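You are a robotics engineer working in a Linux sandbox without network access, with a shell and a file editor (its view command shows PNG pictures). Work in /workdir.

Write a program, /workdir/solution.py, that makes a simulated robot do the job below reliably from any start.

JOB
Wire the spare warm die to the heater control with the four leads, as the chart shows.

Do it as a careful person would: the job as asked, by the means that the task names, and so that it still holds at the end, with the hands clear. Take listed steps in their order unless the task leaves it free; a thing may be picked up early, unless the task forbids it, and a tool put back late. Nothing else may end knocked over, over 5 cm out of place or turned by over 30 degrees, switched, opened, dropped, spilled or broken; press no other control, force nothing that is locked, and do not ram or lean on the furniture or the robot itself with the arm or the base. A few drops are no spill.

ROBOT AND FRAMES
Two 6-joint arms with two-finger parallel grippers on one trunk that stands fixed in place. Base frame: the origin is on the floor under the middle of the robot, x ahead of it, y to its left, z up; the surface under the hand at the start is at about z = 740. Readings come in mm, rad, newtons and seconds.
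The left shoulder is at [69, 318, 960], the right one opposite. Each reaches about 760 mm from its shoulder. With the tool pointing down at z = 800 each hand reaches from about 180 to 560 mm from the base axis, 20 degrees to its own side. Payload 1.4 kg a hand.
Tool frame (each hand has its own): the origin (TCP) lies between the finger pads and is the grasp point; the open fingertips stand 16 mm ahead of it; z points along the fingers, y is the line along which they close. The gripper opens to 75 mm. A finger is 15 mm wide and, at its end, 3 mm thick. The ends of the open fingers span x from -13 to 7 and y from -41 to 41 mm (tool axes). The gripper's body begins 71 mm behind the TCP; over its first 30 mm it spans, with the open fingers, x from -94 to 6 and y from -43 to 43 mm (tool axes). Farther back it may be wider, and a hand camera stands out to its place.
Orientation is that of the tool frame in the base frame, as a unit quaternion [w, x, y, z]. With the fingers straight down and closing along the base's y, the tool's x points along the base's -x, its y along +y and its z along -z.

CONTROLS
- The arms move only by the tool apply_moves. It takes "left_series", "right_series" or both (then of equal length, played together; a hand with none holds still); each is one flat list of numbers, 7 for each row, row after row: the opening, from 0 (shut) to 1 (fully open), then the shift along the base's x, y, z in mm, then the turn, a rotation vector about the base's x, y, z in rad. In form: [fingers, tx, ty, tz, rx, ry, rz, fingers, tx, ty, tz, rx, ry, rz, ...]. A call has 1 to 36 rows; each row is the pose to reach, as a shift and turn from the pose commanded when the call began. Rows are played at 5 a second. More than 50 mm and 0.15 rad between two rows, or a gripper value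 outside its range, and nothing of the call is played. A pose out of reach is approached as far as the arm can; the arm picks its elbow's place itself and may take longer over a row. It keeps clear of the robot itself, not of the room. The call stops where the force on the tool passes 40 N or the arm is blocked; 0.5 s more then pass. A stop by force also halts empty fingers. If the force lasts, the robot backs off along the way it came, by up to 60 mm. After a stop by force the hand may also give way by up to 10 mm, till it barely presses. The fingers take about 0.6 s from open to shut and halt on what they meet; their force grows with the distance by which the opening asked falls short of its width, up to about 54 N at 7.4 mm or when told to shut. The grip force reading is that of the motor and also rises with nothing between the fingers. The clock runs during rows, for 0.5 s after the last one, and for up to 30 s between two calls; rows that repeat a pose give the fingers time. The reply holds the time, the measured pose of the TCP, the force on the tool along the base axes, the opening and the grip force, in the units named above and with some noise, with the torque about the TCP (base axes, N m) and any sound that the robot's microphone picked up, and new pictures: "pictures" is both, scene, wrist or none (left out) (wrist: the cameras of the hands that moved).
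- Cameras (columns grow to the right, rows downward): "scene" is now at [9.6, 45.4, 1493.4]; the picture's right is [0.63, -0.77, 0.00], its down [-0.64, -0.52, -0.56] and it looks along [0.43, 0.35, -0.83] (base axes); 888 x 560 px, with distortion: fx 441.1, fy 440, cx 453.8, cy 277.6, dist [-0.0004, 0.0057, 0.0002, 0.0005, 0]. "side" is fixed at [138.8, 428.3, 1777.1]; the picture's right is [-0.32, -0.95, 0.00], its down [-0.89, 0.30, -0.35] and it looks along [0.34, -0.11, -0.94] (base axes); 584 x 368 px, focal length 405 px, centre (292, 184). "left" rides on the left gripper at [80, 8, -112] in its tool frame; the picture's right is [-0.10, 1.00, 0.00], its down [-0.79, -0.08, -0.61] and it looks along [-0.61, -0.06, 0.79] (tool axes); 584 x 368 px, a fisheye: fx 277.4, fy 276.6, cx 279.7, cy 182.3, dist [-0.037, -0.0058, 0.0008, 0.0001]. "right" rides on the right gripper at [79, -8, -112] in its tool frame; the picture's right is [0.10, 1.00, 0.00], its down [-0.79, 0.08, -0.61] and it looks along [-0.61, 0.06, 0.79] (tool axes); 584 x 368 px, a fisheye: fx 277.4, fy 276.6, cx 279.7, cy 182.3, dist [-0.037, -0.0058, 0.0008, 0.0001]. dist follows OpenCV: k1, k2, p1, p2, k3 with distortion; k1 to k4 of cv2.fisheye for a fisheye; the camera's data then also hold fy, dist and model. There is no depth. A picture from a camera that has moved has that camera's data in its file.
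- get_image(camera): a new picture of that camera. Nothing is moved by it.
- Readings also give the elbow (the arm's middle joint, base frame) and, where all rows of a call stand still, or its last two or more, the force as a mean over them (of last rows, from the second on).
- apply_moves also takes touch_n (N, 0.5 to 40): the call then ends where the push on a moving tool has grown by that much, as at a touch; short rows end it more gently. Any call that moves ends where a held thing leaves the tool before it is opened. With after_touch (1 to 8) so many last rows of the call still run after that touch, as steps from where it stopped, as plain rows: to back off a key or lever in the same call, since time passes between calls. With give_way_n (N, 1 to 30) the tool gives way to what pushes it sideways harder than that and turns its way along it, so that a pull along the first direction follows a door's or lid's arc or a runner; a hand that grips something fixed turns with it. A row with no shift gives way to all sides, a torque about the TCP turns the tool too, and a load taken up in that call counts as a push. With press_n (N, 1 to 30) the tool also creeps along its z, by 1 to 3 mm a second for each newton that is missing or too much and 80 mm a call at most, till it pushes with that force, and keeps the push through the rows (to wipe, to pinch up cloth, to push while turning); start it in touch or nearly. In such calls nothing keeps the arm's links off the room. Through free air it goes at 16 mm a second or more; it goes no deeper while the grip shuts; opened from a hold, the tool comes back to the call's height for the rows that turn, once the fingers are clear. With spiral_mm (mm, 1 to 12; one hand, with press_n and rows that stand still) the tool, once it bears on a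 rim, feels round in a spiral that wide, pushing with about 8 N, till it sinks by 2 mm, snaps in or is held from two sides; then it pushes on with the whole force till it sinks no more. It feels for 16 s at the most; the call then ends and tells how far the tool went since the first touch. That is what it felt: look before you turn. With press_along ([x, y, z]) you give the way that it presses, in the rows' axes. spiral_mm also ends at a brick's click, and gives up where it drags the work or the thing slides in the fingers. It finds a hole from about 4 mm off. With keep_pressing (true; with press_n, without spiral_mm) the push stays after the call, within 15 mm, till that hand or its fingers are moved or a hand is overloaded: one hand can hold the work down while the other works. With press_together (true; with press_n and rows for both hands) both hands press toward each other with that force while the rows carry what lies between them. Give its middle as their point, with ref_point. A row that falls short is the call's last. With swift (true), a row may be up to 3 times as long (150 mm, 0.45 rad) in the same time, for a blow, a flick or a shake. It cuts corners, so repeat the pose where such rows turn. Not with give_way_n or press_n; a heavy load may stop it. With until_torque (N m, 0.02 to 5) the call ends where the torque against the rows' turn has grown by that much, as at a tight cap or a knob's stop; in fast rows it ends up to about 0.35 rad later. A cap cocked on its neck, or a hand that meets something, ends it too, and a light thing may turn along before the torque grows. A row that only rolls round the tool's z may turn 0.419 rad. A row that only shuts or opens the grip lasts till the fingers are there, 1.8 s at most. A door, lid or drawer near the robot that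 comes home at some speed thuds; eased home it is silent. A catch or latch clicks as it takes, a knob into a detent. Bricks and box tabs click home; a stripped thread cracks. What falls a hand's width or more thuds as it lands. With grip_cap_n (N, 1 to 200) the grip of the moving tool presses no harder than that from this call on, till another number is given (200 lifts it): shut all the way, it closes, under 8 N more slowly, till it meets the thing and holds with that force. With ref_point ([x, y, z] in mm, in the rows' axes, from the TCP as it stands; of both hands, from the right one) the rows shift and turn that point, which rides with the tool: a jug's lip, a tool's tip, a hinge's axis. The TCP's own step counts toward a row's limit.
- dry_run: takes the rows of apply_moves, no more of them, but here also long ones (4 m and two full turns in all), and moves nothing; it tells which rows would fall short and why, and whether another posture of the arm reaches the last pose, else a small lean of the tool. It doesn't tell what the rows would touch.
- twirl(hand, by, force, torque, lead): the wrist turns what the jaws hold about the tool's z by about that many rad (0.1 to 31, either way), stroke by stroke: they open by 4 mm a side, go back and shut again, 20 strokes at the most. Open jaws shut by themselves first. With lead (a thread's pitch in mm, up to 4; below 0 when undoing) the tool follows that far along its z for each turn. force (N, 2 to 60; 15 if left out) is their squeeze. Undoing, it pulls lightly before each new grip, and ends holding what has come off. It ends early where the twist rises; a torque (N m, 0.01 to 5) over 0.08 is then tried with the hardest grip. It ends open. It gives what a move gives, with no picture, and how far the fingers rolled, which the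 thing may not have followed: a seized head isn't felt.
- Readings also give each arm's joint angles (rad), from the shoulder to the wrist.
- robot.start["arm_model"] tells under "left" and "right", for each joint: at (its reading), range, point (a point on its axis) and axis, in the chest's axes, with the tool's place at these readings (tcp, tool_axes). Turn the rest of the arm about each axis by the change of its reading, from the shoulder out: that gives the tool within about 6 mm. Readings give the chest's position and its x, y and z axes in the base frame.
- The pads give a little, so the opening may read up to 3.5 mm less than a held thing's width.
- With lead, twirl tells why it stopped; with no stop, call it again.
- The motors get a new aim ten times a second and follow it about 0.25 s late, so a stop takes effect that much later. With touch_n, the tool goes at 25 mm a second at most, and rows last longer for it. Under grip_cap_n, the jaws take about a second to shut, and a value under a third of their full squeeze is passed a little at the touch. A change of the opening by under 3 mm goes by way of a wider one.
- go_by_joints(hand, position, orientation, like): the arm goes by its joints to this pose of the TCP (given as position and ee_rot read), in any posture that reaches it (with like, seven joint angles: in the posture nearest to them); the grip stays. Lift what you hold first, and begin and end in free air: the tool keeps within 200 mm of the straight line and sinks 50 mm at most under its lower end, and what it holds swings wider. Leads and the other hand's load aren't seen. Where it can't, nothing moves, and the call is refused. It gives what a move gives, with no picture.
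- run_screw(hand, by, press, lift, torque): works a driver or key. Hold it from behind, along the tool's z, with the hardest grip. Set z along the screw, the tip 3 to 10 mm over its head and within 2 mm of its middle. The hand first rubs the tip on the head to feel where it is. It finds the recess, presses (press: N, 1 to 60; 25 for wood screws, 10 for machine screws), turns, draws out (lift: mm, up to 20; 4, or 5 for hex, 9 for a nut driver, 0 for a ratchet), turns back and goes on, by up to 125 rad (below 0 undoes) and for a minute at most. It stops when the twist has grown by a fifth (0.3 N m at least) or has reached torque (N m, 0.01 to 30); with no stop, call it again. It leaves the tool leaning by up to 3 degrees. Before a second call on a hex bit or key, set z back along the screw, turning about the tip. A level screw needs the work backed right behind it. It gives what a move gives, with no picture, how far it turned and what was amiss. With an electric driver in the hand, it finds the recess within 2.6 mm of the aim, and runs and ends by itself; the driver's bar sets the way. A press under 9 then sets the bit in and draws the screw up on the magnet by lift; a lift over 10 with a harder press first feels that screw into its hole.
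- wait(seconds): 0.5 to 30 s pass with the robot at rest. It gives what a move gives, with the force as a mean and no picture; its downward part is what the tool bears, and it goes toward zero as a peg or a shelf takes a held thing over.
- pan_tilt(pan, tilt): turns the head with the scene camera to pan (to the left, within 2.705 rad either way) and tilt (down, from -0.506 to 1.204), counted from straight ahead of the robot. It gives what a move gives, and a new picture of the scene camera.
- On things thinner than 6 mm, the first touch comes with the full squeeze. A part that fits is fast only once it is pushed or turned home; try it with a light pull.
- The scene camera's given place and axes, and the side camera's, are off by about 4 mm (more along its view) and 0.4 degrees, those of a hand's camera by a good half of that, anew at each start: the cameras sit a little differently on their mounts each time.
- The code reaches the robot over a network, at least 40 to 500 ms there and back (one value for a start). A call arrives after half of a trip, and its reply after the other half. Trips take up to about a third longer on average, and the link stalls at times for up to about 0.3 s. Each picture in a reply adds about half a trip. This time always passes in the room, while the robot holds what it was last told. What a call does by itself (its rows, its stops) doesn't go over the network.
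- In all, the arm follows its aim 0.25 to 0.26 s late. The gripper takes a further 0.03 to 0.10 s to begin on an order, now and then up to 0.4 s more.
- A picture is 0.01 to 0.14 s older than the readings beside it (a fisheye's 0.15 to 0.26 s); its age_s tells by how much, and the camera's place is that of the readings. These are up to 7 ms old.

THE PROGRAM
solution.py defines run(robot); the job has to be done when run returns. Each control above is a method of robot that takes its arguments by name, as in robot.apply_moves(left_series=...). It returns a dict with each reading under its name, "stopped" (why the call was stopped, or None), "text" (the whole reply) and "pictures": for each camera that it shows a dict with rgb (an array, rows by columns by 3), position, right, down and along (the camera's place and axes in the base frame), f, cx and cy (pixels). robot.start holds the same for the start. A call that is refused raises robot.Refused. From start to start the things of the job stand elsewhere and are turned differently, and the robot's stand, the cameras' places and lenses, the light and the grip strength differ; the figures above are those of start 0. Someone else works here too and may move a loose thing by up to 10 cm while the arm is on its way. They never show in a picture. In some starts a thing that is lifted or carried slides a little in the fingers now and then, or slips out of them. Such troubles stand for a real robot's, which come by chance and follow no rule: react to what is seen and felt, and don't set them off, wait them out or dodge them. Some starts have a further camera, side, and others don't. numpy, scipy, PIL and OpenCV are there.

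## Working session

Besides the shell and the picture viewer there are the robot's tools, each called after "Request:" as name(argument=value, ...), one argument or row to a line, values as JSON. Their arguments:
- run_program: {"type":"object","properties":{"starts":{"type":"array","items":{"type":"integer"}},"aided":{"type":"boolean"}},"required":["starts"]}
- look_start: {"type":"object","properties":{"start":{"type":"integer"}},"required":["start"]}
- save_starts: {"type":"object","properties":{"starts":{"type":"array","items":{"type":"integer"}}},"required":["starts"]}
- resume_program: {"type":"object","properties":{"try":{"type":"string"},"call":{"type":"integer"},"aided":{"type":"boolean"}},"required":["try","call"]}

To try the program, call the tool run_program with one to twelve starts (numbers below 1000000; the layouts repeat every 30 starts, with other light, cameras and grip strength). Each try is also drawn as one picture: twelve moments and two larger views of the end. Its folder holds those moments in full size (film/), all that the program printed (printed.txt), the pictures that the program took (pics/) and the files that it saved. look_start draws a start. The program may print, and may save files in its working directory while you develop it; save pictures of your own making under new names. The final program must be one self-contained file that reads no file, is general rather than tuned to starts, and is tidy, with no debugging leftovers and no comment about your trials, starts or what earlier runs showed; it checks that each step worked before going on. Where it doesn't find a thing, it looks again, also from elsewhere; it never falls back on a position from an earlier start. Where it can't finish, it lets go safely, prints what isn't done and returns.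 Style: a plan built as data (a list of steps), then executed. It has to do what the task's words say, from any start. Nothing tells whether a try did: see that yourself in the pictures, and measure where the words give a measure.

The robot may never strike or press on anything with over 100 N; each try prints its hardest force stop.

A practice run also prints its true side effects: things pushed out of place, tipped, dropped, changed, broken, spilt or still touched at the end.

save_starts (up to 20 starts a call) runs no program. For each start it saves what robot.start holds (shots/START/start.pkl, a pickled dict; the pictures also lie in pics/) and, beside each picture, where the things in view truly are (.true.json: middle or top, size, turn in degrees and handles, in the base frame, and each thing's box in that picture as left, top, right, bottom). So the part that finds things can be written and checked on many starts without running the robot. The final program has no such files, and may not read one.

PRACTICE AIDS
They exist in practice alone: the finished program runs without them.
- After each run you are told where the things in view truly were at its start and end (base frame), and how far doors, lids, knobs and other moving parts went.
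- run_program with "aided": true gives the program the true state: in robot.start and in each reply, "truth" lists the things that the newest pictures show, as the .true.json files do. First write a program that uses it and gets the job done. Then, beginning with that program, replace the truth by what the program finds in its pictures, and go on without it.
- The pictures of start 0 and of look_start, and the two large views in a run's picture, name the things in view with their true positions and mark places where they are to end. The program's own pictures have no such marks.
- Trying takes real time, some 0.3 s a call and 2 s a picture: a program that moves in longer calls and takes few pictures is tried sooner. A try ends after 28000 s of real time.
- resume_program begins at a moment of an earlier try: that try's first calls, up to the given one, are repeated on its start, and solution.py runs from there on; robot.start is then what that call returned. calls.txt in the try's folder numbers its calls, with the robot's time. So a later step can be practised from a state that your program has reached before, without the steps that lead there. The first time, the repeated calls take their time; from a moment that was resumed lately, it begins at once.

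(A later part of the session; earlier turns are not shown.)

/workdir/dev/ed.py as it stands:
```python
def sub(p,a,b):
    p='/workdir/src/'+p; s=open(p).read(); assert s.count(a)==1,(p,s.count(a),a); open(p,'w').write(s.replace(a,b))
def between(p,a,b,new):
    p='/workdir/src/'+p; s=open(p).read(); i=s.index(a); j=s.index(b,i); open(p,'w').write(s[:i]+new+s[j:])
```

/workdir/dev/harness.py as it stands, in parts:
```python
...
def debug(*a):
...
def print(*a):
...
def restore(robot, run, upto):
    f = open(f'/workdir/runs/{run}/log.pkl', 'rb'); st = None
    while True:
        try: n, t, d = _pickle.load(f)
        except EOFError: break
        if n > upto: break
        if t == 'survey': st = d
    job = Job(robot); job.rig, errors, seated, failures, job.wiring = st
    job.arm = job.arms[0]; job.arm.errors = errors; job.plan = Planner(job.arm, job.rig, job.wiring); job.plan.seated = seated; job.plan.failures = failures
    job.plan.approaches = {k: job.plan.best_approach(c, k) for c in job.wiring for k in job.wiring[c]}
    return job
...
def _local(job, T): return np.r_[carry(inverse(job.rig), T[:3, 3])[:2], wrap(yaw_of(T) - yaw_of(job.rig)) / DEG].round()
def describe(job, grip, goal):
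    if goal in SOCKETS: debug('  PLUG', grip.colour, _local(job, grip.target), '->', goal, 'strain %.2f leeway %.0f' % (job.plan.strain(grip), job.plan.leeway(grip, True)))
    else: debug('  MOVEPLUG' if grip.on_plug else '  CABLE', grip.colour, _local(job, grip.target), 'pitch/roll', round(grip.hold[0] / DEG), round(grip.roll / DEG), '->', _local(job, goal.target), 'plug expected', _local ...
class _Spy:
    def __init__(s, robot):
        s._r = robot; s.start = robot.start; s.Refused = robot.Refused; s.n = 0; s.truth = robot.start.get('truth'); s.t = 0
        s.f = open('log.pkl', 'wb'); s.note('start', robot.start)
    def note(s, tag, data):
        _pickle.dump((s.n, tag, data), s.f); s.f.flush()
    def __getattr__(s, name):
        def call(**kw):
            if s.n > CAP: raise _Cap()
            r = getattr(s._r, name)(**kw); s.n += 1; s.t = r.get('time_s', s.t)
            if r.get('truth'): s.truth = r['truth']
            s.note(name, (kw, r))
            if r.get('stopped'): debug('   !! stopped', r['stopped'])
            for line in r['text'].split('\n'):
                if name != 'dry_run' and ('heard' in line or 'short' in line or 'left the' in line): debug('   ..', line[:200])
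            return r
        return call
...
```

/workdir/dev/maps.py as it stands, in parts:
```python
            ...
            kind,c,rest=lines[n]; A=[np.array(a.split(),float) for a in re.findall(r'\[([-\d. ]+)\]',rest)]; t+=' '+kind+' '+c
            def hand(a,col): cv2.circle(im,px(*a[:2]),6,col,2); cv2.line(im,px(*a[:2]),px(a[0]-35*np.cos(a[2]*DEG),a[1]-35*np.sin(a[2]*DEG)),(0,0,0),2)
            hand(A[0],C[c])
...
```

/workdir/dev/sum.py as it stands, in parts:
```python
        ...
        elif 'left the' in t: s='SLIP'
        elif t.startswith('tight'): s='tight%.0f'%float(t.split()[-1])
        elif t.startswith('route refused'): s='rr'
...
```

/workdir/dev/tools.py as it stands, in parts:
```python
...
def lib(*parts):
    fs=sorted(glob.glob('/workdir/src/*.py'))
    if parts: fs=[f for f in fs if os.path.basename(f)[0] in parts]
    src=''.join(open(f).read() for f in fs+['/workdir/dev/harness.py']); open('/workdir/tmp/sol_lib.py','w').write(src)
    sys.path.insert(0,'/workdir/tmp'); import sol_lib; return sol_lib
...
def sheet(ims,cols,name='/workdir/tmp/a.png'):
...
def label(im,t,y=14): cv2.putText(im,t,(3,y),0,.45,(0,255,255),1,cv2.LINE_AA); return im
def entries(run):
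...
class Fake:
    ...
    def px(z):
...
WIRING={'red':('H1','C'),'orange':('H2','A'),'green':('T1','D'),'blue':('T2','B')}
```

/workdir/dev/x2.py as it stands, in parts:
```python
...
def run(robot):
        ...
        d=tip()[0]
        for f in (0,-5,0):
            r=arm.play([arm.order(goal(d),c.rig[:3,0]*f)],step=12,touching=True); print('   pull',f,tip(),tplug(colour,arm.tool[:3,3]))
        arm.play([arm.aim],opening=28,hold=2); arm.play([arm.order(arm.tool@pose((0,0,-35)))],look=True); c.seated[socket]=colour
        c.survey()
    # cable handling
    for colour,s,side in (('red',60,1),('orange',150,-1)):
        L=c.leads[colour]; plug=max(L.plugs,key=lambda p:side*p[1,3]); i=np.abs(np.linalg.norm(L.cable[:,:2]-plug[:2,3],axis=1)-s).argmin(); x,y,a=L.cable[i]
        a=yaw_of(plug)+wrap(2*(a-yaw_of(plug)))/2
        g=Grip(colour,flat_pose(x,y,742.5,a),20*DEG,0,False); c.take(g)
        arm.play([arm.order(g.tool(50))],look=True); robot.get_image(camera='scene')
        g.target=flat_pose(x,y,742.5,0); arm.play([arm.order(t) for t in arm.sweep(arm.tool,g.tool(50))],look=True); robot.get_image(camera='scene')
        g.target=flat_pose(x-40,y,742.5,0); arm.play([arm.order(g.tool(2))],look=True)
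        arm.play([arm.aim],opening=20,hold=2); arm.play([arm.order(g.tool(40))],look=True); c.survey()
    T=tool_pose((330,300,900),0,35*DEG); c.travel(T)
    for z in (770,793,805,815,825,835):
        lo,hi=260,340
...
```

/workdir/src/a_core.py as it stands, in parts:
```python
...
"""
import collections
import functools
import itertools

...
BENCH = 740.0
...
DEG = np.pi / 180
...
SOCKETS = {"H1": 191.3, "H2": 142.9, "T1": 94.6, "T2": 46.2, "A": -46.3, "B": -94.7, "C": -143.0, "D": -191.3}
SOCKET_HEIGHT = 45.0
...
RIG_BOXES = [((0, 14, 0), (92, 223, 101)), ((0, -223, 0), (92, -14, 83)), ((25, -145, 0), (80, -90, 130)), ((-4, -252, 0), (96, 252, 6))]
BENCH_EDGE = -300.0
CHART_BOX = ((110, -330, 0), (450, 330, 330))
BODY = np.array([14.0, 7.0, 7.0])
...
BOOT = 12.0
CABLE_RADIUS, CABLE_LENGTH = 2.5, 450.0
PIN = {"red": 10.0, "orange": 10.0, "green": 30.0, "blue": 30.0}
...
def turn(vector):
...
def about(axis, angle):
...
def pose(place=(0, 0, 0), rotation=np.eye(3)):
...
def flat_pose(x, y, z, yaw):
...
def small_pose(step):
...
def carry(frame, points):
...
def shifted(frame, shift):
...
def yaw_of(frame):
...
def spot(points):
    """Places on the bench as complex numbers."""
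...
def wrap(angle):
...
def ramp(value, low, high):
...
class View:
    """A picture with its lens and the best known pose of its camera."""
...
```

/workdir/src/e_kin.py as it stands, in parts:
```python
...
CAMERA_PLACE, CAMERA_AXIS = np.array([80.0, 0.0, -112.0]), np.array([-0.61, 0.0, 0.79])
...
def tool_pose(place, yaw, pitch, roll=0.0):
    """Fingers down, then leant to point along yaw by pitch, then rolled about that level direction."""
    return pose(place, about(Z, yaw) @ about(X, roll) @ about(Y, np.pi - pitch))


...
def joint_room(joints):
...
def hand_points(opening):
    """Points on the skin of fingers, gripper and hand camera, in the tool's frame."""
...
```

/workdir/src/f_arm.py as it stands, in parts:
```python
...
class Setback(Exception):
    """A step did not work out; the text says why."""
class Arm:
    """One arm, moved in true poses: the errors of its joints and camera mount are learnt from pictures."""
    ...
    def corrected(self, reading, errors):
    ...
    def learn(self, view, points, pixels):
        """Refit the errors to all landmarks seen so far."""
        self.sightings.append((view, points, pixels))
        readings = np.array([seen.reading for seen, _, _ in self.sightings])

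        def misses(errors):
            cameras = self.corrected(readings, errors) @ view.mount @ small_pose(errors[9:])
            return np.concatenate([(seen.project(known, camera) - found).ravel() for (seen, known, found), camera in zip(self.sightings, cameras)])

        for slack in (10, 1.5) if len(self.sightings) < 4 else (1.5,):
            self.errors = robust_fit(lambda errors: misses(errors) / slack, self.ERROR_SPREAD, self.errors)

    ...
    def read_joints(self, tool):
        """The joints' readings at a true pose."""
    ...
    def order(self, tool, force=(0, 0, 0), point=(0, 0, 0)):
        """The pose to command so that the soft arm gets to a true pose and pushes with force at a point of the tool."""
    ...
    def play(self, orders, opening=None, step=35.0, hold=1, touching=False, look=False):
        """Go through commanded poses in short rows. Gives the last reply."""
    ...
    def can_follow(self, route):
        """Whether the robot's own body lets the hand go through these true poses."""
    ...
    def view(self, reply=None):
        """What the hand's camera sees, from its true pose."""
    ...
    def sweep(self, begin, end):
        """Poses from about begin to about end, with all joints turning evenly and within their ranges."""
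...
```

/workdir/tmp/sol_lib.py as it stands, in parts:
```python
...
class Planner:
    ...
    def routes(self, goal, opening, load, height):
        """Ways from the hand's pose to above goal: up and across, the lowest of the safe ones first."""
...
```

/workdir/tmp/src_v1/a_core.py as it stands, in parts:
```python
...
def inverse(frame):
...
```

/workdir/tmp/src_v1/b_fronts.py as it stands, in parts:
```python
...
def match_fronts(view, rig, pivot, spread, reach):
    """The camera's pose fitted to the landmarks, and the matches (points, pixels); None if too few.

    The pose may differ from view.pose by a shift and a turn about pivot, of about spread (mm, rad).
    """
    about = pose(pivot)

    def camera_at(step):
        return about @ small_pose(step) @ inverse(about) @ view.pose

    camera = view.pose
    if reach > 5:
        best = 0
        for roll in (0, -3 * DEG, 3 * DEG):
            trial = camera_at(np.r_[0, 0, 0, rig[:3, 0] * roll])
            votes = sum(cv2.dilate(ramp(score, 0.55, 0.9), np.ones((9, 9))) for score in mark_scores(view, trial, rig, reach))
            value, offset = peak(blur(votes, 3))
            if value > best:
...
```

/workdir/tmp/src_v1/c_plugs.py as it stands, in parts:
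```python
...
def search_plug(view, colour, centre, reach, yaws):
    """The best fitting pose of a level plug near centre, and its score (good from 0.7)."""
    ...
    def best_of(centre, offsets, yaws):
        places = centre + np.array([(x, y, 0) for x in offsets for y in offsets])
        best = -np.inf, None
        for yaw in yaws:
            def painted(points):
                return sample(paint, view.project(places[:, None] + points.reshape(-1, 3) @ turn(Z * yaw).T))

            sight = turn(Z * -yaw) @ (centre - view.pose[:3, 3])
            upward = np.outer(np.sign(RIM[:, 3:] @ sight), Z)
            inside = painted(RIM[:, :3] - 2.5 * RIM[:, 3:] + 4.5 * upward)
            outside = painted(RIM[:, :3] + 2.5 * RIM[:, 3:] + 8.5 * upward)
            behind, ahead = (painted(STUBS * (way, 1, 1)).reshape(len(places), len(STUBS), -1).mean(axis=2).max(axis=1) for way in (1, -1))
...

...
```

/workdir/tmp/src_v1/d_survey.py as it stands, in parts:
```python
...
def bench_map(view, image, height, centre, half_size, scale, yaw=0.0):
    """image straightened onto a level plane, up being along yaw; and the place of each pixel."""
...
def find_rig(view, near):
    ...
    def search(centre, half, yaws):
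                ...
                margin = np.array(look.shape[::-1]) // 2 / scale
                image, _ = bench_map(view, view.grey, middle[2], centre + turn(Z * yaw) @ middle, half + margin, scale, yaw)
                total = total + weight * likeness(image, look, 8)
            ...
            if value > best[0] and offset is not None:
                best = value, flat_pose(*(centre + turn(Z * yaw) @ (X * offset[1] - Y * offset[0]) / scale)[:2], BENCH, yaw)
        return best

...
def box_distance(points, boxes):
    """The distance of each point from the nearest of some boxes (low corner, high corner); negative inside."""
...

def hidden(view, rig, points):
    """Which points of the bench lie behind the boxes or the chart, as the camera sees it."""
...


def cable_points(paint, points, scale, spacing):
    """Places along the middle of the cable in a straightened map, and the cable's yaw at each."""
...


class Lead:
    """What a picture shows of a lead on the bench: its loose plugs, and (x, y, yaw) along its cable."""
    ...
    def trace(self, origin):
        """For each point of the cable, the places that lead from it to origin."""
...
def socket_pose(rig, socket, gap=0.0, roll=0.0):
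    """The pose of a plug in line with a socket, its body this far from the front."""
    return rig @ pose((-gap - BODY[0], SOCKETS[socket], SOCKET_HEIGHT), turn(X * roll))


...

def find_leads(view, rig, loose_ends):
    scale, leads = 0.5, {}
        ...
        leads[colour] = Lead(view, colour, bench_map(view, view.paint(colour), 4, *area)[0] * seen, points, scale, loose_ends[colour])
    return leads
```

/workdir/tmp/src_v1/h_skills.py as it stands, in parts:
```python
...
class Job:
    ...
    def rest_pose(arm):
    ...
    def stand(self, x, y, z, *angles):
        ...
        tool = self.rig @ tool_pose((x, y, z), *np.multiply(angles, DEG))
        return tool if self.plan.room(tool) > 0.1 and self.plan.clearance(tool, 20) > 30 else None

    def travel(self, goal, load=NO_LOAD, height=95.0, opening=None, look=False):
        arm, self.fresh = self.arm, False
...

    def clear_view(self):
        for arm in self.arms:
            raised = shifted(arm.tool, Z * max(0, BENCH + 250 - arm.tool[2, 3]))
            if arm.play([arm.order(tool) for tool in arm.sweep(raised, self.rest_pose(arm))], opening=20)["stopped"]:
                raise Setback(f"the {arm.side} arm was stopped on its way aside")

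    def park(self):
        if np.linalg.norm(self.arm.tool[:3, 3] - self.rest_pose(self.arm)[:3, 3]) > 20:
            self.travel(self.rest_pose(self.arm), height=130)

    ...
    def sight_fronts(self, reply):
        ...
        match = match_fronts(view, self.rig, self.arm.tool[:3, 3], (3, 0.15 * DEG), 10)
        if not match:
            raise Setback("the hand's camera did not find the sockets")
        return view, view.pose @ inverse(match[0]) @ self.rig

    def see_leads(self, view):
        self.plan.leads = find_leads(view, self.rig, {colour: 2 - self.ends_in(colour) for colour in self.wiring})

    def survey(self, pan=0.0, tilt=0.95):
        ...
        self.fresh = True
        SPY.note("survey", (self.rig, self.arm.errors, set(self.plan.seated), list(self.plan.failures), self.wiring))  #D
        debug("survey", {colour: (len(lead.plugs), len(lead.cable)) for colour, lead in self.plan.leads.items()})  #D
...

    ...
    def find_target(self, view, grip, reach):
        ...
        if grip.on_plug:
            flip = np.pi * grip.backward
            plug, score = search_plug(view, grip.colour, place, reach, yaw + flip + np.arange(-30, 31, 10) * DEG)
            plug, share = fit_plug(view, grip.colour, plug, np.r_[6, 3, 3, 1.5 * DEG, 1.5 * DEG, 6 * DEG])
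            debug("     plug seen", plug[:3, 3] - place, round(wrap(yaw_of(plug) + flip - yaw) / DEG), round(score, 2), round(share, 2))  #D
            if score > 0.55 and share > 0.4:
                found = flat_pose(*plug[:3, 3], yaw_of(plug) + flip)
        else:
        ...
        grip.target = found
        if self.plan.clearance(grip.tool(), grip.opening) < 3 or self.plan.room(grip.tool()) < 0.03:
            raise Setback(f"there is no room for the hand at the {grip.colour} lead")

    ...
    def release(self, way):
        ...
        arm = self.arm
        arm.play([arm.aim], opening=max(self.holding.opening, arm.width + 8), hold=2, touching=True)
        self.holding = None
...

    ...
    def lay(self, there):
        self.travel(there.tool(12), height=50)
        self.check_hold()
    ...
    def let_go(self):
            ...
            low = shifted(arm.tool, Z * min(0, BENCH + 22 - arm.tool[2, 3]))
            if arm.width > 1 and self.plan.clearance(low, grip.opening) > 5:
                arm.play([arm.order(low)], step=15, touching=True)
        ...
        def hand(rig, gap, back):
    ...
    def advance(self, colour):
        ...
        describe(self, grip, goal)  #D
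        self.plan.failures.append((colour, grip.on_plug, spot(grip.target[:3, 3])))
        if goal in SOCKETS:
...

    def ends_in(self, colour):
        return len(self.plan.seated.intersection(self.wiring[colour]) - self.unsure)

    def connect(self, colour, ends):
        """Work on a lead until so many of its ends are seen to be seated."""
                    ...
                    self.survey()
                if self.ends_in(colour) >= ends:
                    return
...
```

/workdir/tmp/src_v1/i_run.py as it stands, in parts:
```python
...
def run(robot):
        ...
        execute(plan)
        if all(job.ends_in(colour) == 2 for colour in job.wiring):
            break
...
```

```bash
cd /workdir && PYTHONPATH=dev python3 - <<'E'
from ed import *
sub('f_arm.py','''        readings = np.array([seen.reading for seen, _, _ in self.sightings])
''','''        readings, mounts = np.stack([(seen.reading, seen.mount) for seen, _, _ in self.sightings], axis=1)
''')
sub('f_arm.py','self.corrected(readings, errors) @ view.mount @','self.corrected(readings, errors) @ mounts @')
sub('b_fronts.py','''    about = pose(pivot)

    def camera_at(step):
        return about @ small_pose(step) @ inverse(about) @ view.pose
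''','''
    def camera_at(step):
        return pose(pivot) @ small_pose(step) @ pose(-pivot) @ view.pose
''')
for f,a,b in (('c_plugs.py','turn(Z * yaw).T','about(Z, yaw).T'),('c_plugs.py','turn(Z * -yaw)','about(Z, -yaw)'),('d_survey.py','centre + turn(Z * yaw) @ middle','centre + about(Z, yaw) @ middle'),
   ('d_survey.py','centre + turn(Z * yaw) @ (X','centre + about(Z, yaw) @ (X'),('d_survey.py','turn(X * roll)','about(X, roll)')): sub(f,a,b)
between('d_survey.py','def hidden(','def cable_points','''def plug_boxes(sockets):
    """Boxes round the plugs in these sockets."""
    return [((-45, SOCKETS[name] - 9, SOCKET_HEIGHT - 10), (0, SOCKETS[name] + 9, SOCKET_HEIGHT + 9)) for name in sockets]


def hidden(view, rig, points, boxes):
    """Which points of the bench lie behind some boxes, as the camera sees it."""
    eye, points = carry(inverse(rig), view.pose[:3, 3]), carry(inverse(rig), points)
    covered = np.zeros(points.shape[:-1], bool)
    for box in np.array(boxes):
        shares = (box[:, None, None] - eye) / (points - eye + 1e-9)
        covered |= shares.min(axis=0).max(axis=-1) < np.minimum(shares.max(axis=0).min(axis=-1), 1)
    return covered


''')
between('d_survey.py','def find_leads(','    return leads','''def find_leads(view, rig, filled):
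    """The leads on the bench, given the sockets that each of them fills."""
    scale, leads = 0.5, {}
    area = carry(rig, (-40, 0, 0)), (585, 265), scale, yaw_of(rig)
    _, points = bench_map(view, view.grey, 4, *area)
    seen = ~hidden(view, rig, points, RIG_BOXES[:3] + [CHART_BOX])
    for colour, sockets in filled.items():
        paint = bench_map(view, view.paint(colour), 4, *area)[0] * seen * ~hidden(view, rig, points, plug_boxes(sockets))
        leads[colour] = Lead(view, colour, paint, points, scale, 2 - len(sockets))
''')
sub('h_skills.py','''find_leads(view, self.rig, {colour: 2 - self.ends_in(colour) for colour in self.wiring})''','''find_leads(view, self.rig, {colour: self.filled(colour) for colour in self.wiring})''')
between('h_skills.py','    def ends_in(','    def connect(','''    def filled(self, colour):
        return self.plan.seated.intersection(self.wiring[colour]) - self.unsure

''')
sub('h_skills.py','if self.ends_in(colour) >= ends:','if len(self.filled(colour)) >= ends:')
sub('i_run.py','job.ends_in(colour) == 2','len(job.filled(colour)) == 2')
E
cat > src/g_cell.py <<'E'
# ---------------------------------------------------------------- planning

ROBOT_BOXES = [((-200, -415, 700), (152, 415, 868)), ((15, 255, 850), (105, 345, 1080)), ((15, -345, 850), (105, -255, 1080))]
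# The hand's pitch, and how far a plug's middle lies ahead of the TCP, so that the hand stays above the boxes while the plug goes home.
HOLDS = [(37 * DEG, 10.0), (30 * DEG, 16.0)]
PLUG_OPENING, CABLE_OPENING = 25.0, 15.0
STIFF_LENGTH = 85.0  # so much of a lead follows the fingers like a rod
NO_LOAD = np.zeros((0, 3))
Approach = collections.namedtuple("Approach", "hold roll standoff")  # to a socket; the roll is about the plug's pin


def held_pose(hold):
    """A plug that is held in this way, in the tool's frame."""
    return inverse(tool_pose((-hold[1], 0, 12), 0, hold[0]))


def lying(place, yaw, radius):
    return flat_pose(place.real, place.imag, BENCH + radius, yaw)


class Grip:
    """A way to take a plug, or the cable, from the bench.

    The hand leans along the target's x, or against it, and is rolled about that line. It may stand askew: the fingers square a plug up.
    """

    def __init__(self, colour, target, on_plug=True, hold=HOLDS[0], roll=0.0, skew=0.0, backward=False):
        self.colour, self.target, self.on_plug, self.hold, self.roll, self.backward = colour, target, on_plug, hold, roll, backward
        self.opening, self.radius = (PLUG_OPENING + 22 * abs(skew), BODY[2]) if on_plug else (CABLE_OPENING, CABLE_RADIUS)
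        self.skin = hand_points(round(self.opening))
        self.effort = 1.2 * abs(roll) + 6 * roll ** 2 * (not on_plug) + 0.4 * abs(skew) + 1.2 * skew ** 2
        self.yaw = skew + np.pi * backward
        tool, up = tool_pose(-hold[1] * X, 0, hold[0], roll), about(X, roll) @ Z
        lowest = carry(tool, self.skin[:4])[:, 2].min()
        self.offset = flat_pose(0, 0, 0, self.yaw) @ shifted(tool, -up * (self.radius + lowest) / up[2])

    def tool(self, lift=0.0):
        """The hand's pose with the fingertips this far above the bench."""
        return shifted(self.target @ self.offset, Z * lift)

    def moved(self, place, yaw):
        """The same hold, upright, with the target at another place on the bench."""
        return Grip(self.colour, lying(place, yaw, self.radius), self.on_plug, self.hold, backward=self.backward)


def plugging_grips(colour, target, hold):
    """The grips from which a plug can go straight into a socket."""
    return [Grip(colour, target, True, hold, roll * DEG, skew * DEG) for roll in (0, -12, 12, -23, 23) for skew in (0, -12, 12, -24, 24, -35, 35)]


def moving_grips(colour, target, on_plug, backward):
    """The grips by which a plug or the cable can be laid elsewhere."""
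    rolls, skews = ((0, -12, 12, -23, 23), (0, -25, 25)) if on_plug else ((0, -8, 8, -15, 15, -23, 23), (0,))
    return [Grip(colour, target, on_plug, (pitch * DEG, (0.27 if on_plug else 0.2) * pitch), roll * DEG, skew * DEG, backward)
            for pitch in (15, 0, 35) for roll in rolls for skew in skews]


def length_of(path):
    return np.abs(np.diff(path)).sum()


def swing(path, places, turns):
    """Where the far end of a stiff piece of lead gets to, and its heading, when the near end is taken to places and turned."""
    return places + (path[-1] - path[0]) * np.exp(1j * turns), np.angle(path[-1] - path[-2]) + turns


def drag(path, places):
    """The same for a long piece, which can only be pulled."""
    run = np.r_[0, np.cumsum(np.abs(np.diff(path)))]
    nodes = np.interp(np.linspace(0, run[-1], int(run[-1] / 50) + 2), run, path)
    points = np.tile(nodes[:, None], len(places))
    for share in np.linspace(0, 1, 13)[1:]:
        points[0] = nodes[0] + share * (places - nodes[0])
        for k, link in enumerate(np.abs(np.diff(nodes))):
            way = points[k + 1] - points[k]
            points[k + 1] = points[k] + way * link / np.maximum(np.abs(way), link)
    return points[-1], np.angle(points[-1] - points[-2])


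class Planner:
    """What is known of the bench, and the choice of grips and routes."""

    FIELD = np.arange(-400, 301, 20.0), np.arange(-640, 641, 32.0), np.arange(0, 360, 15) * DEG  # plug poses in the rig's frame

    def __init__(self, arm, rig, wiring):
        self.arm, self.rig, self.wiring = arm, rig, wiring
        self.leads, self.approaches, self.seated, self.tried = {}, {}, set(), []

    def local(self, places):
        return (places - spot(self.rig[:3, 3])) * np.exp(-1j * yaw_of(self.rig))

    def rig_clearance(self, tool, points):
        """The least distance of points of the tool from the rig, its plugs and the chart."""
        return box_distance(carry(inverse(self.rig) @ tool, points), RIG_BOXES + [CHART_BOX] + plug_boxes(self.seated)).min(axis=-1)

    def body_clearance(self, tool, points):
        """The same for the robot's body: as the robot reckons it, and in truth."""
        return np.minimum(box_distance(carry(self.arm.order(tool), points), ROBOT_BOXES),
                          box_distance(carry(tool, points) - self.arm.errors[6:9], ROBOT_BOXES) + 12).min(axis=-1)

    def clearance(self, tool, points):
        return np.minimum(self.rig_clearance(tool, points), self.body_clearance(tool, points) + 3)

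    def room(self, tool):
        return joint_room(self.arm.read_joints(tool))

    # ------------------------------------------------------------ routes

    def route(self, goal, points, height):
        """A way from the hand's pose up, across and down to goal: safe, low, and allowed by the robot's own body."""
        arm, options = self.arm, []
        for lift, back in itertools.product((0, 30, 70, 120, 180), (0, 35)):
            first, last = (shifted(end, Z * max(0, BENCH + height + lift - end[2, 3])) for end in (arm.tool, goal))
            last = shifted(last, -back * self.rig[:3, 0])
            swept = arm.sweep(first, last)
            for route in (pose(np.linspace(first[:3, 3], last[:3, 3], len(swept)), swept[:, :3, :3]), swept):
                lacks = (14 - self.rig_clearance(route, points), 0.3 * (2 - self.body_clearance(route, points)),
                         BENCH + height - 20 - route[:, 2, 3], 300 * (0.04 - self.room(route)))
                options.append((sum(max(0, lack[1:].max()) for lack in lacks) + lift / 15 + back / 20, route))
        options.sort(key=lambda option: option[0])
        debug("route risk", round(options[0][0], 1)) if options[0][0] > 6 else 0  #D
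        allowed = (route for risk, route in options[:6] if risk < options[0][0] + 12 and arm.can_follow(route))
        return np.r_[next(allowed, options[0][1]), [goal]]

    def looking_poses(self, count):
        """Easy poses, as unlike each other as may be, from which the hand's camera sees the sockets."""
        stands = np.array(list(itertools.product((-120, -80, -170), (-60, 20, -140, 100, -220), (120, 80), (0, 35, -35, 70, -70), (35, 15), (0, 20, -20))))
        tools = tool_pose(stands[:, :3], *stands[:, 3:].T * DEG)
        rays = np.array([(0, y, SOCKET_HEIGHT) for y in SOCKETS.values()]) - carry(tools, [CAMERA_PLACE])
        ranges = np.linalg.norm(rays, axis=-1)
        seen = (rays @ tools[:, :3, :3] @ CAMERA_AXIS > 0.75 * ranges) & (rays[..., 0] > 0.55 * ranges) & (ranges < 330)
        tools = self.rig @ tools[seen.sum(axis=1) >= 3]
        tools = tools[(self.room(tools) > 0.15) & (self.clearance(tools, hand_points(20)) > 30)]
        joints, chosen = self.arm.joints(tools) * (1.5, 1.5, 1.5, 1, 1, 0.5), [0]
        while len(chosen) < min(count, len(tools)):
            chosen.append(np.linalg.norm(joints[:, None] - joints[chosen], axis=2).min(axis=1).argmax())
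        return tools[chosen[:1] + sorted(chosen[1:], key=lambda index: joints[index, 0] - 3 * joints[index, 5])]

    def best_approach(self, colour, socket):
        """The way of holding a plug that leaves the hand most room, from before the socket to home."""
        options, points = [], hand_points(14)
        for hold, roll, spare in itertools.product(HOLDS, np.arange(-35, 36, 5) * DEG, (12, 8)):
            far, home = (socket_pose(self.rig, socket, gap, roll) @ inverse(held_pose(hold)) for gap in (PIN[colour] + spare, 0))
            cost = (abs(roll) + 0.4 * (hold != HOLDS[0]) + (12 - spare) / 20 + max(0, 0.3 - min(self.room(far), self.room(home))) * 6
                    + max(0, 12 - self.body_clearance(far, points)) / 9)
            options.append((cost, Approach(hold, roll, PIN[colour] + spare)))
        debug("approach", socket, round(min(options)[0], 2), round(min(options)[1].hold[1]), round(min(options)[1].roll / DEG), min(options)[1].standoff)  #D
        return min(options)[1]

    # ------------------------------------------------------------ grips

    def strain(self, grip):
        """What speaks against a grip at each of its targets: zero where it is easy, infinite where it cannot be done."""
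        tools = grip.tool().reshape(-1, 4, 4)
        room, free = self.room(tools), np.zeros(len(tools))
        within = room > 0.08
        if within.any():
            room[within] = np.minimum(room[within], self.room(shifted(tools[within], 45 * Z)))
            free[within] = self.clearance(tools[within], grip.skin)
        return np.where((room > 0.08) & (free > 8), grip.effort + ramp(room, 0.25, 0.08) / 2 + ramp(free, 20, 8), np.inf)

    def hindrance(self, grip, with_pin=False):
        """What speaks against a grip because other cable lies where the fingers come down, or on the pin; and earlier tries there."""
        place, least = spot(grip.target[:3, 3]), 50.0
        for colour, lead in self.leads.items():
            near = (lead.outline - place) * np.exp(-1j * yaw_of(grip.target))
            foreign = (colour != grip.colour) | (np.abs(near.imag) > 7 + 0.5 * np.abs(near.real))
            zones = [(near * np.exp(-1j * grip.yaw), 13, grip.opening / 2 + 3)]
            zones += [(near - BODY[0] - PIN[grip.colour] / 2, PIN[grip.colour] / 2 + 3, 3)] * with_pin
            for places, length, width in zones:
                gaps = np.maximum(np.abs(places.real) - length, np.abs(places.imag) - width) - lead.radii
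                least = gaps[foreign].min(initial=least)
        tries = sum(colour == grip.colour and on_plug == grip.on_plug and abs(before - place) < 15 for colour, on_plug, before in self.tried)
        return np.interp(least, (-8, -2, 0, 6), (4, 2, 0.7, 0)) + 1.2 * tries

    def plug_move(self, colour):
        """The best grip from which a loose plug can go straight into a socket, and that socket; None if there is none."""
        lead, best = self.leads[colour], (2.2, None)
        for plug in lead.plugs:
            to_left = (self.local(spot(plug[:3, 3])) - self.local(lead.outline.mean())).imag
            socket = max(set(self.wiring[colour]) - self.seated, key=lambda name: SOCKETS[name] * to_left)
            for grip in plugging_grips(colour, plug, self.approaches[socket].hold):
                cost = self.strain(grip)[0] + self.hindrance(grip, True)
                if cost < best[0]:
                    best = cost, (grip, socket)
                    grip.info = round(cost, 2), round(self.hindrance(grip, True), 2)  #D
        return best[1]

    # ------------------------------------------------------------ laying a lead elsewhere

    @functools.cached_property
    def work_left(self):
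        """For each pose of a plug on the bench, about how many moves it needs before it can be plugged in."""
        x, y, yaw = np.meshgrid(*self.FIELD, indexing="ij")
        open_bench = (x > BENCH_EDGE + 30) & (x < -60) & (np.abs(y) < 450)
        plugs, work = self.rig @ flat_pose(x[open_bench], y[open_bench], BODY[2], yaw[open_bench]), np.full(x.shape, np.inf)
        direct = [self.strain(grip) for grip in plugging_grips(None, plugs, HOLDS[0]) if abs(grip.roll) < 15 * DEG]
        movable = [self.strain(grip) for backward in (False, True) for grip in moving_grips(None, plugs, True, backward) if grip.effort < 0.3]
        work[open_bench] = np.minimum(0.6 * np.min(direct, axis=0), 1.2 + 0.4 * np.min(movable, axis=0))
        way = ndimage.distance_transform_edt(np.tile(work > 0.5, 3), sampling=(20, 32, 15))
        return np.minimum(np.tile(work, 3), 2) + way / 200

    @functools.cached_property
    def outlooks(self):
        """The same where the plug's pose is foreseen well, and where only roughly."""
        return [ndimage.gaussian_filter(self.work_left, spread, mode="nearest") for spread in ((0.6, 0.4, 1), (1.4, 0.9, 3))]

    def outlook(self, colour, places, yaws, rough=False):
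        """What speaks against a plug coming to lie at these poses."""
        (xs, ys, turns), local = self.FIELD, self.local(places)
        cells = [(local.real - xs[0]) / 20, (local.imag - ys[0]) / 32, len(turns) * (1 + (yaws - yaw_of(self.rig)) / (2 * np.pi) % 1)]
        others = np.concatenate([lead.outline for name, lead in self.leads.items() if name != colour] + [[np.inf]])
        crowded = np.mean([ramp(np.abs((places + ahead * np.exp(1j * yaws))[:, None] - others).min(axis=1), 42, 14) for ahead in (-5, 20)], axis=0)
        return ndimage.map_coordinates(self.outlooks[rough], cells, order=1, mode="nearest") + crowded * (0.4 if rough else 1)

    def anchors(self, colour):
        """Where the cable leaves the seated plugs of a lead."""
        return [spot(carry(socket_pose(self.rig, name), -X * (BODY[0] + BOOT))) for name in self.wiring[colour] if name in self.seated]

    def destinations(self, colour, slack, turns):
        """Places in front of the boxes to which a point of a lead can be taken, slack being its way to a seated end; each with each turn."""
        places = spot(carry(self.rig, [(x, y, 0) for x in range(-250, -60, 20) for y in range(-420, 421, 30)]))
        for anchor in self.anchors(colour):
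            places = places[np.abs(places - anchor) < slack]
        return (axis.ravel() for axis in np.meshgrid(places, turns))

    def plug_rest(self, grip, held_at):
        """A grip that lays a held plug down where it is easy to take again."""
        places, turns = self.destinations(grip.colour, CABLE_LENGTH - 80, np.arange(-90, 91, 15) * DEG)
        yaws = yaw_of(held_at) + turns
        best = np.argmin(self.outlook(grip.colour, places, yaws) + np.abs(places - spot(held_at[:3, 3])) / 500 + np.abs(turns) / 4
                         + self.strain(grip.moved(places, yaws)))
        return grip.moved(places[best], yaws[best])

    def loose_ends(self, colour):
        """For each loose end, the path to its plug from each point of the cable. The place of an unseen plug is guessed."""
        lead, ends = self.leads[colour], []
        boots = [spot(carry(plug, -X * (BODY[0] + BOOT))) for plug in lead.plugs]
        for plug, boot in zip(lead.plugs, boots):
            ends.append([np.r_[path, spot(plug[:3, 3])] for path in lead.trace(boot)])
        known = boots + self.anchors(colour)
        while len(known) < 2 and len(lead.spots) > 1:
            origin = known[0] if known else max(lead.trace(lead.spots[0]), key=length_of)[0]
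            longest = max(lead.trace(origin), key=lambda path: length_of(path) * (np.abs(np.diff(path[:-1])).max(initial=0) < 90))
            way = longest[0] - longest[min(3, len(longest) - 1)]
            missing = np.clip(CABLE_LENGTH - length_of(longest), 0, CABLE_LENGTH if boots or self.anchors(colour) else 60)
            beyond = longest[0] + (missing + BOOT + BODY[0]) * np.exp(1j * np.angle(way))
            ends.append([np.r_[path, beyond] for path in lead.trace(longest[0] + 0.1 * way)])
            known.append(longest[0])
        return ends

    def holds(self, colour):
        """The grips by which a lead may be moved, the best first: each with its cost and its paths to the loose ends."""
        lead, ends, found = self.leads[colour], self.loose_ends(colour), []
        if not len(lead.spots) or not ends:
            return found
        on_cable = [(lying(place, along, CABLE_RADIUS), paths) for place, along, paths in zip(lead.spots, lead.cable[:, 2], zip(*ends))
                    if min(map(length_of, paths)) > BOOT + BODY[0] + 14 and all(abs(place - anchor) > 110 for anchor in self.anchors(colour))]
        on_plugs = []
        for own, plug in enumerate(lead.plugs):
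            place, nearest = spot(plug[:3, 3]), np.argmin([length_of(path) for path in ends[own]])
            on_plugs.append((plug, [spot(carry(plug, [0 * X, X])) if end == own else np.r_[place, paths[nearest]] for end, paths in enumerate(ends)]))
        for (on_plug, targets), backward in itertools.product(((False, on_cable), (True, on_plugs)), (False, True)):
            if targets:
                styles = moving_grips(colour, np.array([target for target, _ in targets]), on_plug, backward)
                costs = np.array([self.strain(grip) + abs(grip.hold[0] - 15 * DEG) / 3 for grip in styles])
                for (target, paths), cost, style in zip(targets, costs.min(axis=0), costs.argmin(axis=0)):
                    if cost < np.inf:
                        grip = copy.copy(styles[style])
                        grip.target, path = target, min(paths, key=length_of)
                        doubt = length_of(path) / 400 + np.abs(np.diff(path[:-1])).max(initial=9) / 100
                        found.append((cost + self.hindrance(grip) + doubt, grip, paths))
        return sorted(found, key=lambda item: item[0])

    def best_move(self, grip, paths):
        """Where to take a gripped lead so that its plugs come to lie well: the cost, and the grip there."""
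        start, nearest = spot(grip.target[:3, 3]), min(map(length_of, paths))
        turns = np.arange(-120, 121, 15) * DEG if nearest < STIFF_LENGTH else np.arange(-45, 46, 15) * DEG
        places, turns = self.destinations(grip.colour, CABLE_LENGTH + BOOT + BODY[0] - nearest - 45, turns)
        if not len(places):
            return np.inf, None
        there = grip.moved(places, yaw_of(grip.target) + turns)
        change = self.arm.read_joints(there.tool()) - self.arm.read_joints(grip.tool())
        costs = self.strain(there) / 2 + np.abs(places - start) / 500 + np.abs(turns) / 5
        costs[(np.abs(change[:, 0] - change[:, 5] - turns) > np.pi / 2) | (np.abs(places - start) < 25) & (np.abs(turns) < 25 * DEG)] = np.inf
        places, turns, costs = (values[costs < np.inf] for values in (places, turns, costs))
        if not len(places):
            return np.inf, None
        expected = []  #D
        for path in paths:
            rough = bool(length_of(path) > STIFF_LENGTH)
            ends, headings = drag(path, places) if rough else swing(path, places, 0.85 * turns)
            costs += 2 * (self.outlook(grip.colour, ends, headings, rough) - self.outlook(grip.colour, *swing(path, path[:1], 0), rough))
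            if length_of(path) < 220:
                costs += 2 * ramp(self.local(swing(path, places, turns)[0]).real, BENCH_EDGE + 45, BENCH_EDGE)
            expected.append((length_of(path), ends, headings))  #D
        best = costs.argmin()
        there = grip.moved(places[best], yaw_of(grip.target) + turns[best])
        there.expected = [(ends[best], headings[best]) for _, ends, headings in sorted(expected, key=lambda item: item[0])]  #D
        return costs[best], there

    def relay(self, colour):
        """The grips, before and after, that best bring the loose ends of a lead to hand; None if there are none."""
        best, taken = (np.inf, None), []
        for cost, grip, paths in self.holds(colour):
            place, yaw = spot(grip.target[:3, 3]), yaw_of(grip.target) + grip.yaw
            if len(taken) < 20 and all(abs(place - other) > 25 or abs(wrap(yaw - heading)) > 2 for other, heading in taken):
                taken.append((place, yaw))
                more, there = self.best_move(grip, paths)
                if cost + more < best[0]:
                    best = cost + more, (grip, there)
                    grip.info = round(cost, 2), round(more, 2), [round(length_of(path)) for path in paths]  #D
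        return best[1]

    def next_move(self, colour):
        """A grip on a plug and its socket, or some grip and where to take it; None if nothing can be done."""
        ends = [paths[0][-1] for paths in self.loose_ends(colour) if paths]
        buried = len(ends) > 1 and self.local(np.array(ends)).real.max() > 40
        return buried and self.relay(colour) or self.plug_move(colour) or self.relay(colour)


E
PYTHONPATH=dev python3 - <<'E'
from ed import *
sub('a_core.py','import collections\n','import collections\nimport copy\n')
sub('h_skills.py','self.plan.clearance(tool, 20) > 30','self.plan.clearance(tool, hand_points(20)) > 30')
between('h_skills.py','    def travel(','    def clear_view','''    def travel(self, goal, load=NO_LOAD, height=95.0, opening=None, look=False, tolerance=15.0):
        arm, self.fresh = self.arm, False
        route = self.plan.route(goal, np.r_[hand_points(round(max(arm.width, opening or 0))), load], height)
        reply = arm.play(arm.order(route), opening, look=look)
        if not reply["stopped"] and np.linalg.norm(arm.tool[:3, 3] - goal[:3, 3]) > tolerance / 2:
            debug("   off", arm.tool[:3, 3] - goal[:3, 3])  #D
            reply = arm.play([arm.order(goal)], look=look)
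        if reply["stopped"] or np.linalg.norm(arm.tool[:3, 3] - goal[:3, 3]) > tolerance:
            raise Setback("the arm did not get where it was sent")
        return reply

''')
sub('h_skills.py','arm.play([arm.order(tool) for tool in arm.sweep(raised, self.rest_pose(arm))], opening=20)','arm.play(arm.order(arm.sweep(raised, self.rest_pose(arm))), opening=20)')
sub('h_skills.py','''self.rest_pose(self.arm)[:3, 3]) > 20:
            self.travel(self.rest_pose(self.arm), height=130)''','''self.rest_pose(self.arm)[:3, 3]) > 50:
            self.travel(self.rest_pose(self.arm), height=130, tolerance=50)''')
sub('h_skills.py','''        if not match:
            raise Setback("the hand's camera did not find the sockets")
        return view, view.pose @ inverse(match[0]) @ self.rig''','''        debug("NOFRONTS") if not match else 0  #D
        return view, view.pose @ inverse(match[0]) @ self.rig if match else self.rig''')
sub('h_skills.py','list(self.plan.failures)','list(self.plan.tried)')
sub('h_skills.py','self.plan.failures.append','self.plan.tried.append')
sub('h_skills.py','''            flip = np.pi * grip.backward
            plug, score = search_plug(view, grip.colour, place, reach, yaw + flip + np.arange''','''            plug, score = search_plug(view, grip.colour, place, reach, yaw + np.arange''')
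sub('h_skills.py','wrap(yaw_of(plug) + flip - yaw)','wrap(yaw_of(plug) - yaw)')
sub('h_skills.py','yaw_of(plug) + flip)','yaw_of(plug))')
sub('h_skills.py','self.plan.clearance(grip.tool(), grip.opening) < 3','self.plan.clearance(grip.tool(), grip.skin) < 3')
sub('h_skills.py','self.plan.clearance(low, grip.opening) > 5','self.plan.clearance(low, grip.skin) > 5')
sub('h_skills.py','self.travel(there.tool(12), height=50)','self.travel(there.tool(12), height=50, tolerance=40)')
sub('h_skills.py','arm.play([arm.aim], opening=max(self.holding.opening, arm.width + 8), hold=2','arm.play([arm.aim], opening=max(PLUG_OPENING if self.holding.on_plug else CABLE_OPENING, arm.width + 8), hold=2')
s=open('dev/harness.py').read()
i=s.index('def describe'); j=s.index('class _Spy')
s=s[:i]+'''def describe(job, grip, goal):
    style = 'style', round(grip.hold[0] / DEG), round(grip.roll / DEG), round(grip.yaw / DEG)
    if goal in SOCKETS: debug('  PLUG', grip.colour, _local(job, grip.target), '->', goal, *style, grip.info)
    else: debug('  MOVEPLUG' if grip.on_plug else '  CABLE', grip.colour, _local(job, grip.target), '->', _local(job, goal.target), 'expect', *[_local(job, lying(*e, 0)) for e in goal.expected], *style, grip.info, 'plugs', [_local(job, p) for p in job.plan.leads[grip.colour].plugs])
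'''+s[j:]
s=s.replace('job.plan.failures = failures','job.plan.tried = failures')
open('dev/harness.py','w').write(s)
s=open('dev/sum.py').read()
s=s.replace("elif t.startswith('tight'): s='tight%.0f'%float(t.split()[-1])","elif t.startswith('route risk') and float(t.split()[-1])>10: s='risk%.0f'%float(t.split()[-1])\n        elif t.startswith('NOFRONTS'): s=t")
open('dev/sum.py','w').write(s)
s=open('dev/maps.py').read()
s=s.replace("            def hand(a,col): cv2.circle(im,px(*a[:2]),6,col,2); cv2.line(im,px(*a[:2]),px(a[0]-35*np.cos(a[2]*DEG),a[1]-35*np.sin(a[2]*DEG)),(0,0,0),2)","            sk=int(re.search(r'style \\S+ \\S+ (\\S+)',rest).group(1)) if 'style' in rest else 0\n            def hand(a,col): cv2.circle(im,px(*a[:2]),6,col,2); cv2.line(im,px(*a[:2]),px(a[0]-35*np.cos((a[2]+sk)*DEG),a[1]-35*np.sin((a[2]+sk)*DEG)),(0,0,0),2)")
open('dev/maps.py','w').write(s)
E
cat > tmp/f2.py <<'E'
import sys,time; sys.path.insert(0,'dev')
from tools import *
S=lib(); DEG=S.DEG
rows=[]
for run in ('019_start13','021_start15','021_start19'):
    for n,t,d in entries(run):
        if t=='start': st=d
        if t=='survey': break
    arm=S.Arm(Fake(st),'left'); arm.errors=d[1]; p=S.Planner(arm,d[0],WIRING)
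    t0=time.time(); W=p.work_left[:,:,24:48]; print(time.time()-t0); t0=time.time(); L=p.looking_poses(11); print(len(L),time.time()-t0)
    for k in (0,2,4,6,8,12,16,18,20,22):
        im=cv2.applyColorMap((np.clip(W[4:22,4:-4,k][::-1,::-1]/3,0,1)*255).astype(np.uint8),cv2.COLORMAP_JET)
        rows.append(label(cv2.resize(im,(260,100),interpolation=cv2.INTER_NEAREST),f'{run[-2:]} yaw {k*15}'))
sheet(rows,5)
E
python3 tmp/f2.py
```

```text
16.620309591293335
11 0.0659172534942627
9.246433019638062
11 0.06155753135681152
8.249607801437378
11 0.06666445732116699
```

View /workdir/tmp/a.png

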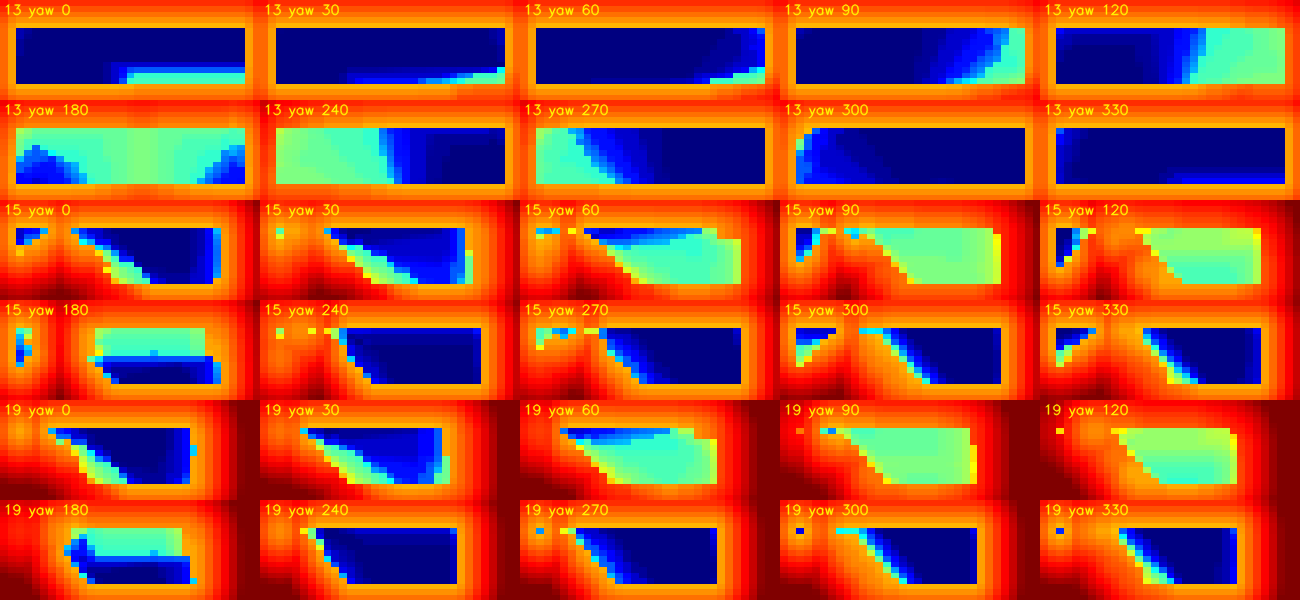

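```bash
cd /workdir && PYTHONPATH=dev python3 - <<'E'
from ed import *
sub('g_cell.py','''        way = ndimage.distance_transform_edt(np.tile(work > 0.5, 3), sampling=(20, 32, 15))
        return np.minimum(np.tile(work, 3), 2) + way / 200''','''        way = ndimage.distance_transform_edt(np.tile(work > 0.5, 3), sampling=(20, 32, 15))
        return np.tile(np.minimum(work, 2) + 0.4 * (wrap(yaw) / np.pi) ** 2, 3) + way / 200''')
E
cat > dev/replan.py <<'E'
"""replan.py run n:colour ...: what the present planner would do at logged surveys"""
import sys,time,re; sys.path.insert(0,'/workdir/dev')
from tools import *
S=lib(); DEG=S.DEG; ims=[]; k=.62; half=(400,235); cx=-85
C={'red':(0,0,255),'orange':(0,160,255),'green':(0,200,0),'blue':(255,80,0)}
args=sys.argv[1:]; jobs=[]
for a in args:
    if ':' in a: jobs[-1][1].append((int(a.split(':')[0]),[c for c in C if c[0]==a.split(':')[1]][0]))
    else: jobs.append((a,[]))
for run,want in jobs:
    p=None
    for n,t,d in entries(run):
        if n>max(want)[0]: break
        if t=='start': st=d
        if t=='pan_tilt': view=S.View(d[1]['pictures']['scene'])
        if t=='survey' and any(n==w[0] for w in want):
            if p is None:
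                arm=S.Arm(Fake(st),'left'); arm.errors=d[1]; p=S.Planner(arm,d[0],WIRING); p.approaches={s:p.best_approach(c,s) for c in WIRING for s in WIRING[c]}
            p.seated=d[2]; p.leads=S.find_leads(view,p.rig,{c:d[2]&set(WIRING[c]) for c in WIRING})
            for c in [w[1] for w in want if w[0]==n]:
                t0=time.time(); m=p.next_move(c)
                im,_=S.bench_map(view,view.rgb,4,S.carry(p.rig,(cx,0,0)),half,k,S.yaw_of(p.rig)); im=im[:,:,::-1].copy()
                def px(z): l=p.local(z); return int((half[0]-l.imag)*k),int((half[1]-l.real+cx)*k)
                def hand(g,col): z=S.spot(g.target[:3,3]); cv2.circle(im,px(z),6,col,2); cv2.line(im,px(z),px(z-35*np.exp(1j*(S.yaw_of(g.target)+g.yaw))),(0,0,0),2); return z
                txt='none'
                if m:
                    g,to=m; z=hand(g,C[c]); txt=f"{'PLUG '+to if isinstance(to,str) else 'MOVE' if g.on_plug else 'CABLE'} p{g.hold[0]/DEG:.0f} r{g.roll/DEG:.0f} s{g.yaw/DEG:.0f} {g.info}"
                    if not isinstance(to,str):
                        w=hand(to,(255,255,255)); cv2.arrowedLine(im,px(z),px(w),(255,255,255),1,cv2.LINE_AA,tipLength=.05)
                        for e,h in to.expected: cv2.arrowedLine(im,px(e),px(e+40*np.exp(1j*h)),(255,0,255),2,cv2.LINE_AA,tipLength=.3)
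                ims.append(label(im,f'{n} {c[0]} {txt} {time.time()-t0:.0f}s'))
sheet(ims,3)
E
grep -h "survey" runs/019_start2/debug.txt runs/021_start15/debug.txt | cut -d']' -f1 | tr -d '[' | tr '\n' ' '; python3 dev/replan.py 021_start19 33:b 33:g 33:r 33:o 83:b 101:b 217:g 290:g 562:o 021_start15 34:g 34:b 34:r 34:o 85:g 240:r 510:o
```

```text
22 37 53 68 83 117 131 135 149 163 176 190 204 218 223 249 278 312 342 368 384 412 424 436 441 447 450 464 478 492 527 34 50 85 103 119 138 174 194 210 240 256 276 289 308 324 342 375 382 415 426 444 480 510 527 543 550 557 564 571 578 585 592 609 628 642 662 674 693 714 721 738 758 780 812 827 845 863 882 900 Traceback (most recent call last):
  File "/workdir/dev/replan.py", line 21, in <module>
    t0=time.time(); m=p.next_move(c)
                      ~~~~~~~~~~~^^^
  File "/workdir/tmp/sol_lib.py", line 1107, in next_move
    return buried and self.relay(colour) or self.plug_move(colour) or self.relay(colour)
                                                                      ~~~~~~~~~~^^^^^^^^
  File "/workdir/tmp/sol_lib.py", line 1097, in relay
    more, there = self.best_move(grip, paths)
                  ~~~~~~~~~~~~~~^^^^^^^^^^^^^
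  File "/workdir/tmp/sol_lib.py", line 1081, in best_move
    costs += 2 * (self.outlook(grip.colour, ends, headings, rough) - self.outlook(grip.colour, *swing(path, path[:1], 0), rough))
                                                                     ~~~~~~~~~~~~^^^^^^^^^^^^^^^^^^^^^^^^^^^^^^^^^^^^^^^^^^^^^^^
  File "/workdir/tmp/sol_lib.py", line 1002, in outlook
    return ndimage.map_coordinates(self.outlooks[rough], cells, order=1, mode="nearest") + crowded * (0.4 if rough else 1)
           ~~~~~~~~~~~~~~~~~~~~~~~^^^^^^^^^^^^^^^^^^^^^^^^^^^^^^^^^^^^^^^^^^^^^^^^^^^^^^
    coordinates = np.asarray(coordinates)
ValueError: setting an array element with a sequence. The requested array has an inhomogeneous shape after 1 dimensions. The detected shape was (3,) + inhomogeneous part.
```

```bash
cd /workdir && PYTHONPATH=dev python3 - <<'E'
from ed import *
between('g_cell.py','    def outlook(self','    def anchors','''    def outlook(self, colour, places, yaws, doubt=0.0):
        """What speaks against a plug coming to lie at these poses; with full doubt they are only roughly foreseen."""
        (xs, ys, turns), local = self.FIELD, self.local(places)
        cells = [(local.real - xs[0]) / 20, (local.imag - ys[0]) / 32, len(turns) * (1 + (yaws - yaw_of(self.rig)) / (2 * np.pi) % 1)]
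        sure, rough = (ndimage.map_coordinates(field, cells, order=1, mode="nearest") for field in self.outlooks)
        others = np.concatenate([lead.outline for name, lead in self.leads.items() if name != colour] + [[np.inf]])
        crowded = np.mean([ramp(np.abs((places + ahead * np.exp(1j * yaws))[:, None] - others).min(axis=1), 42, 14) for ahead in (-5, 20)], axis=0)
        return (1 - doubt) * (sure + 0.8 * crowded) + doubt * (rough + 0.4 * crowded + 0.25)

''')
between('g_cell.py','            rough = bool(','            if length_of(path) < 220','''            limp = length_of(path) > STIFF_LENGTH
            ends, headings = drag(path, places) if limp else swing(path, places, 0.85 * turns)
            costs += 2 * self.outlook(grip.colour, ends, headings, limp * ramp(np.abs(ends - path[-1]), 0, 25))
''')
E
python3 dev/replan.py 021_start19 33:b 33:g 33:r 33:o 83:b 101:b 217:g 290:g 562:o 021_start15 34:g 34:b 34:r 34:o 85:g 240:r 510:o 019_start2 22:g 117:g
```

```text
(no output)
```

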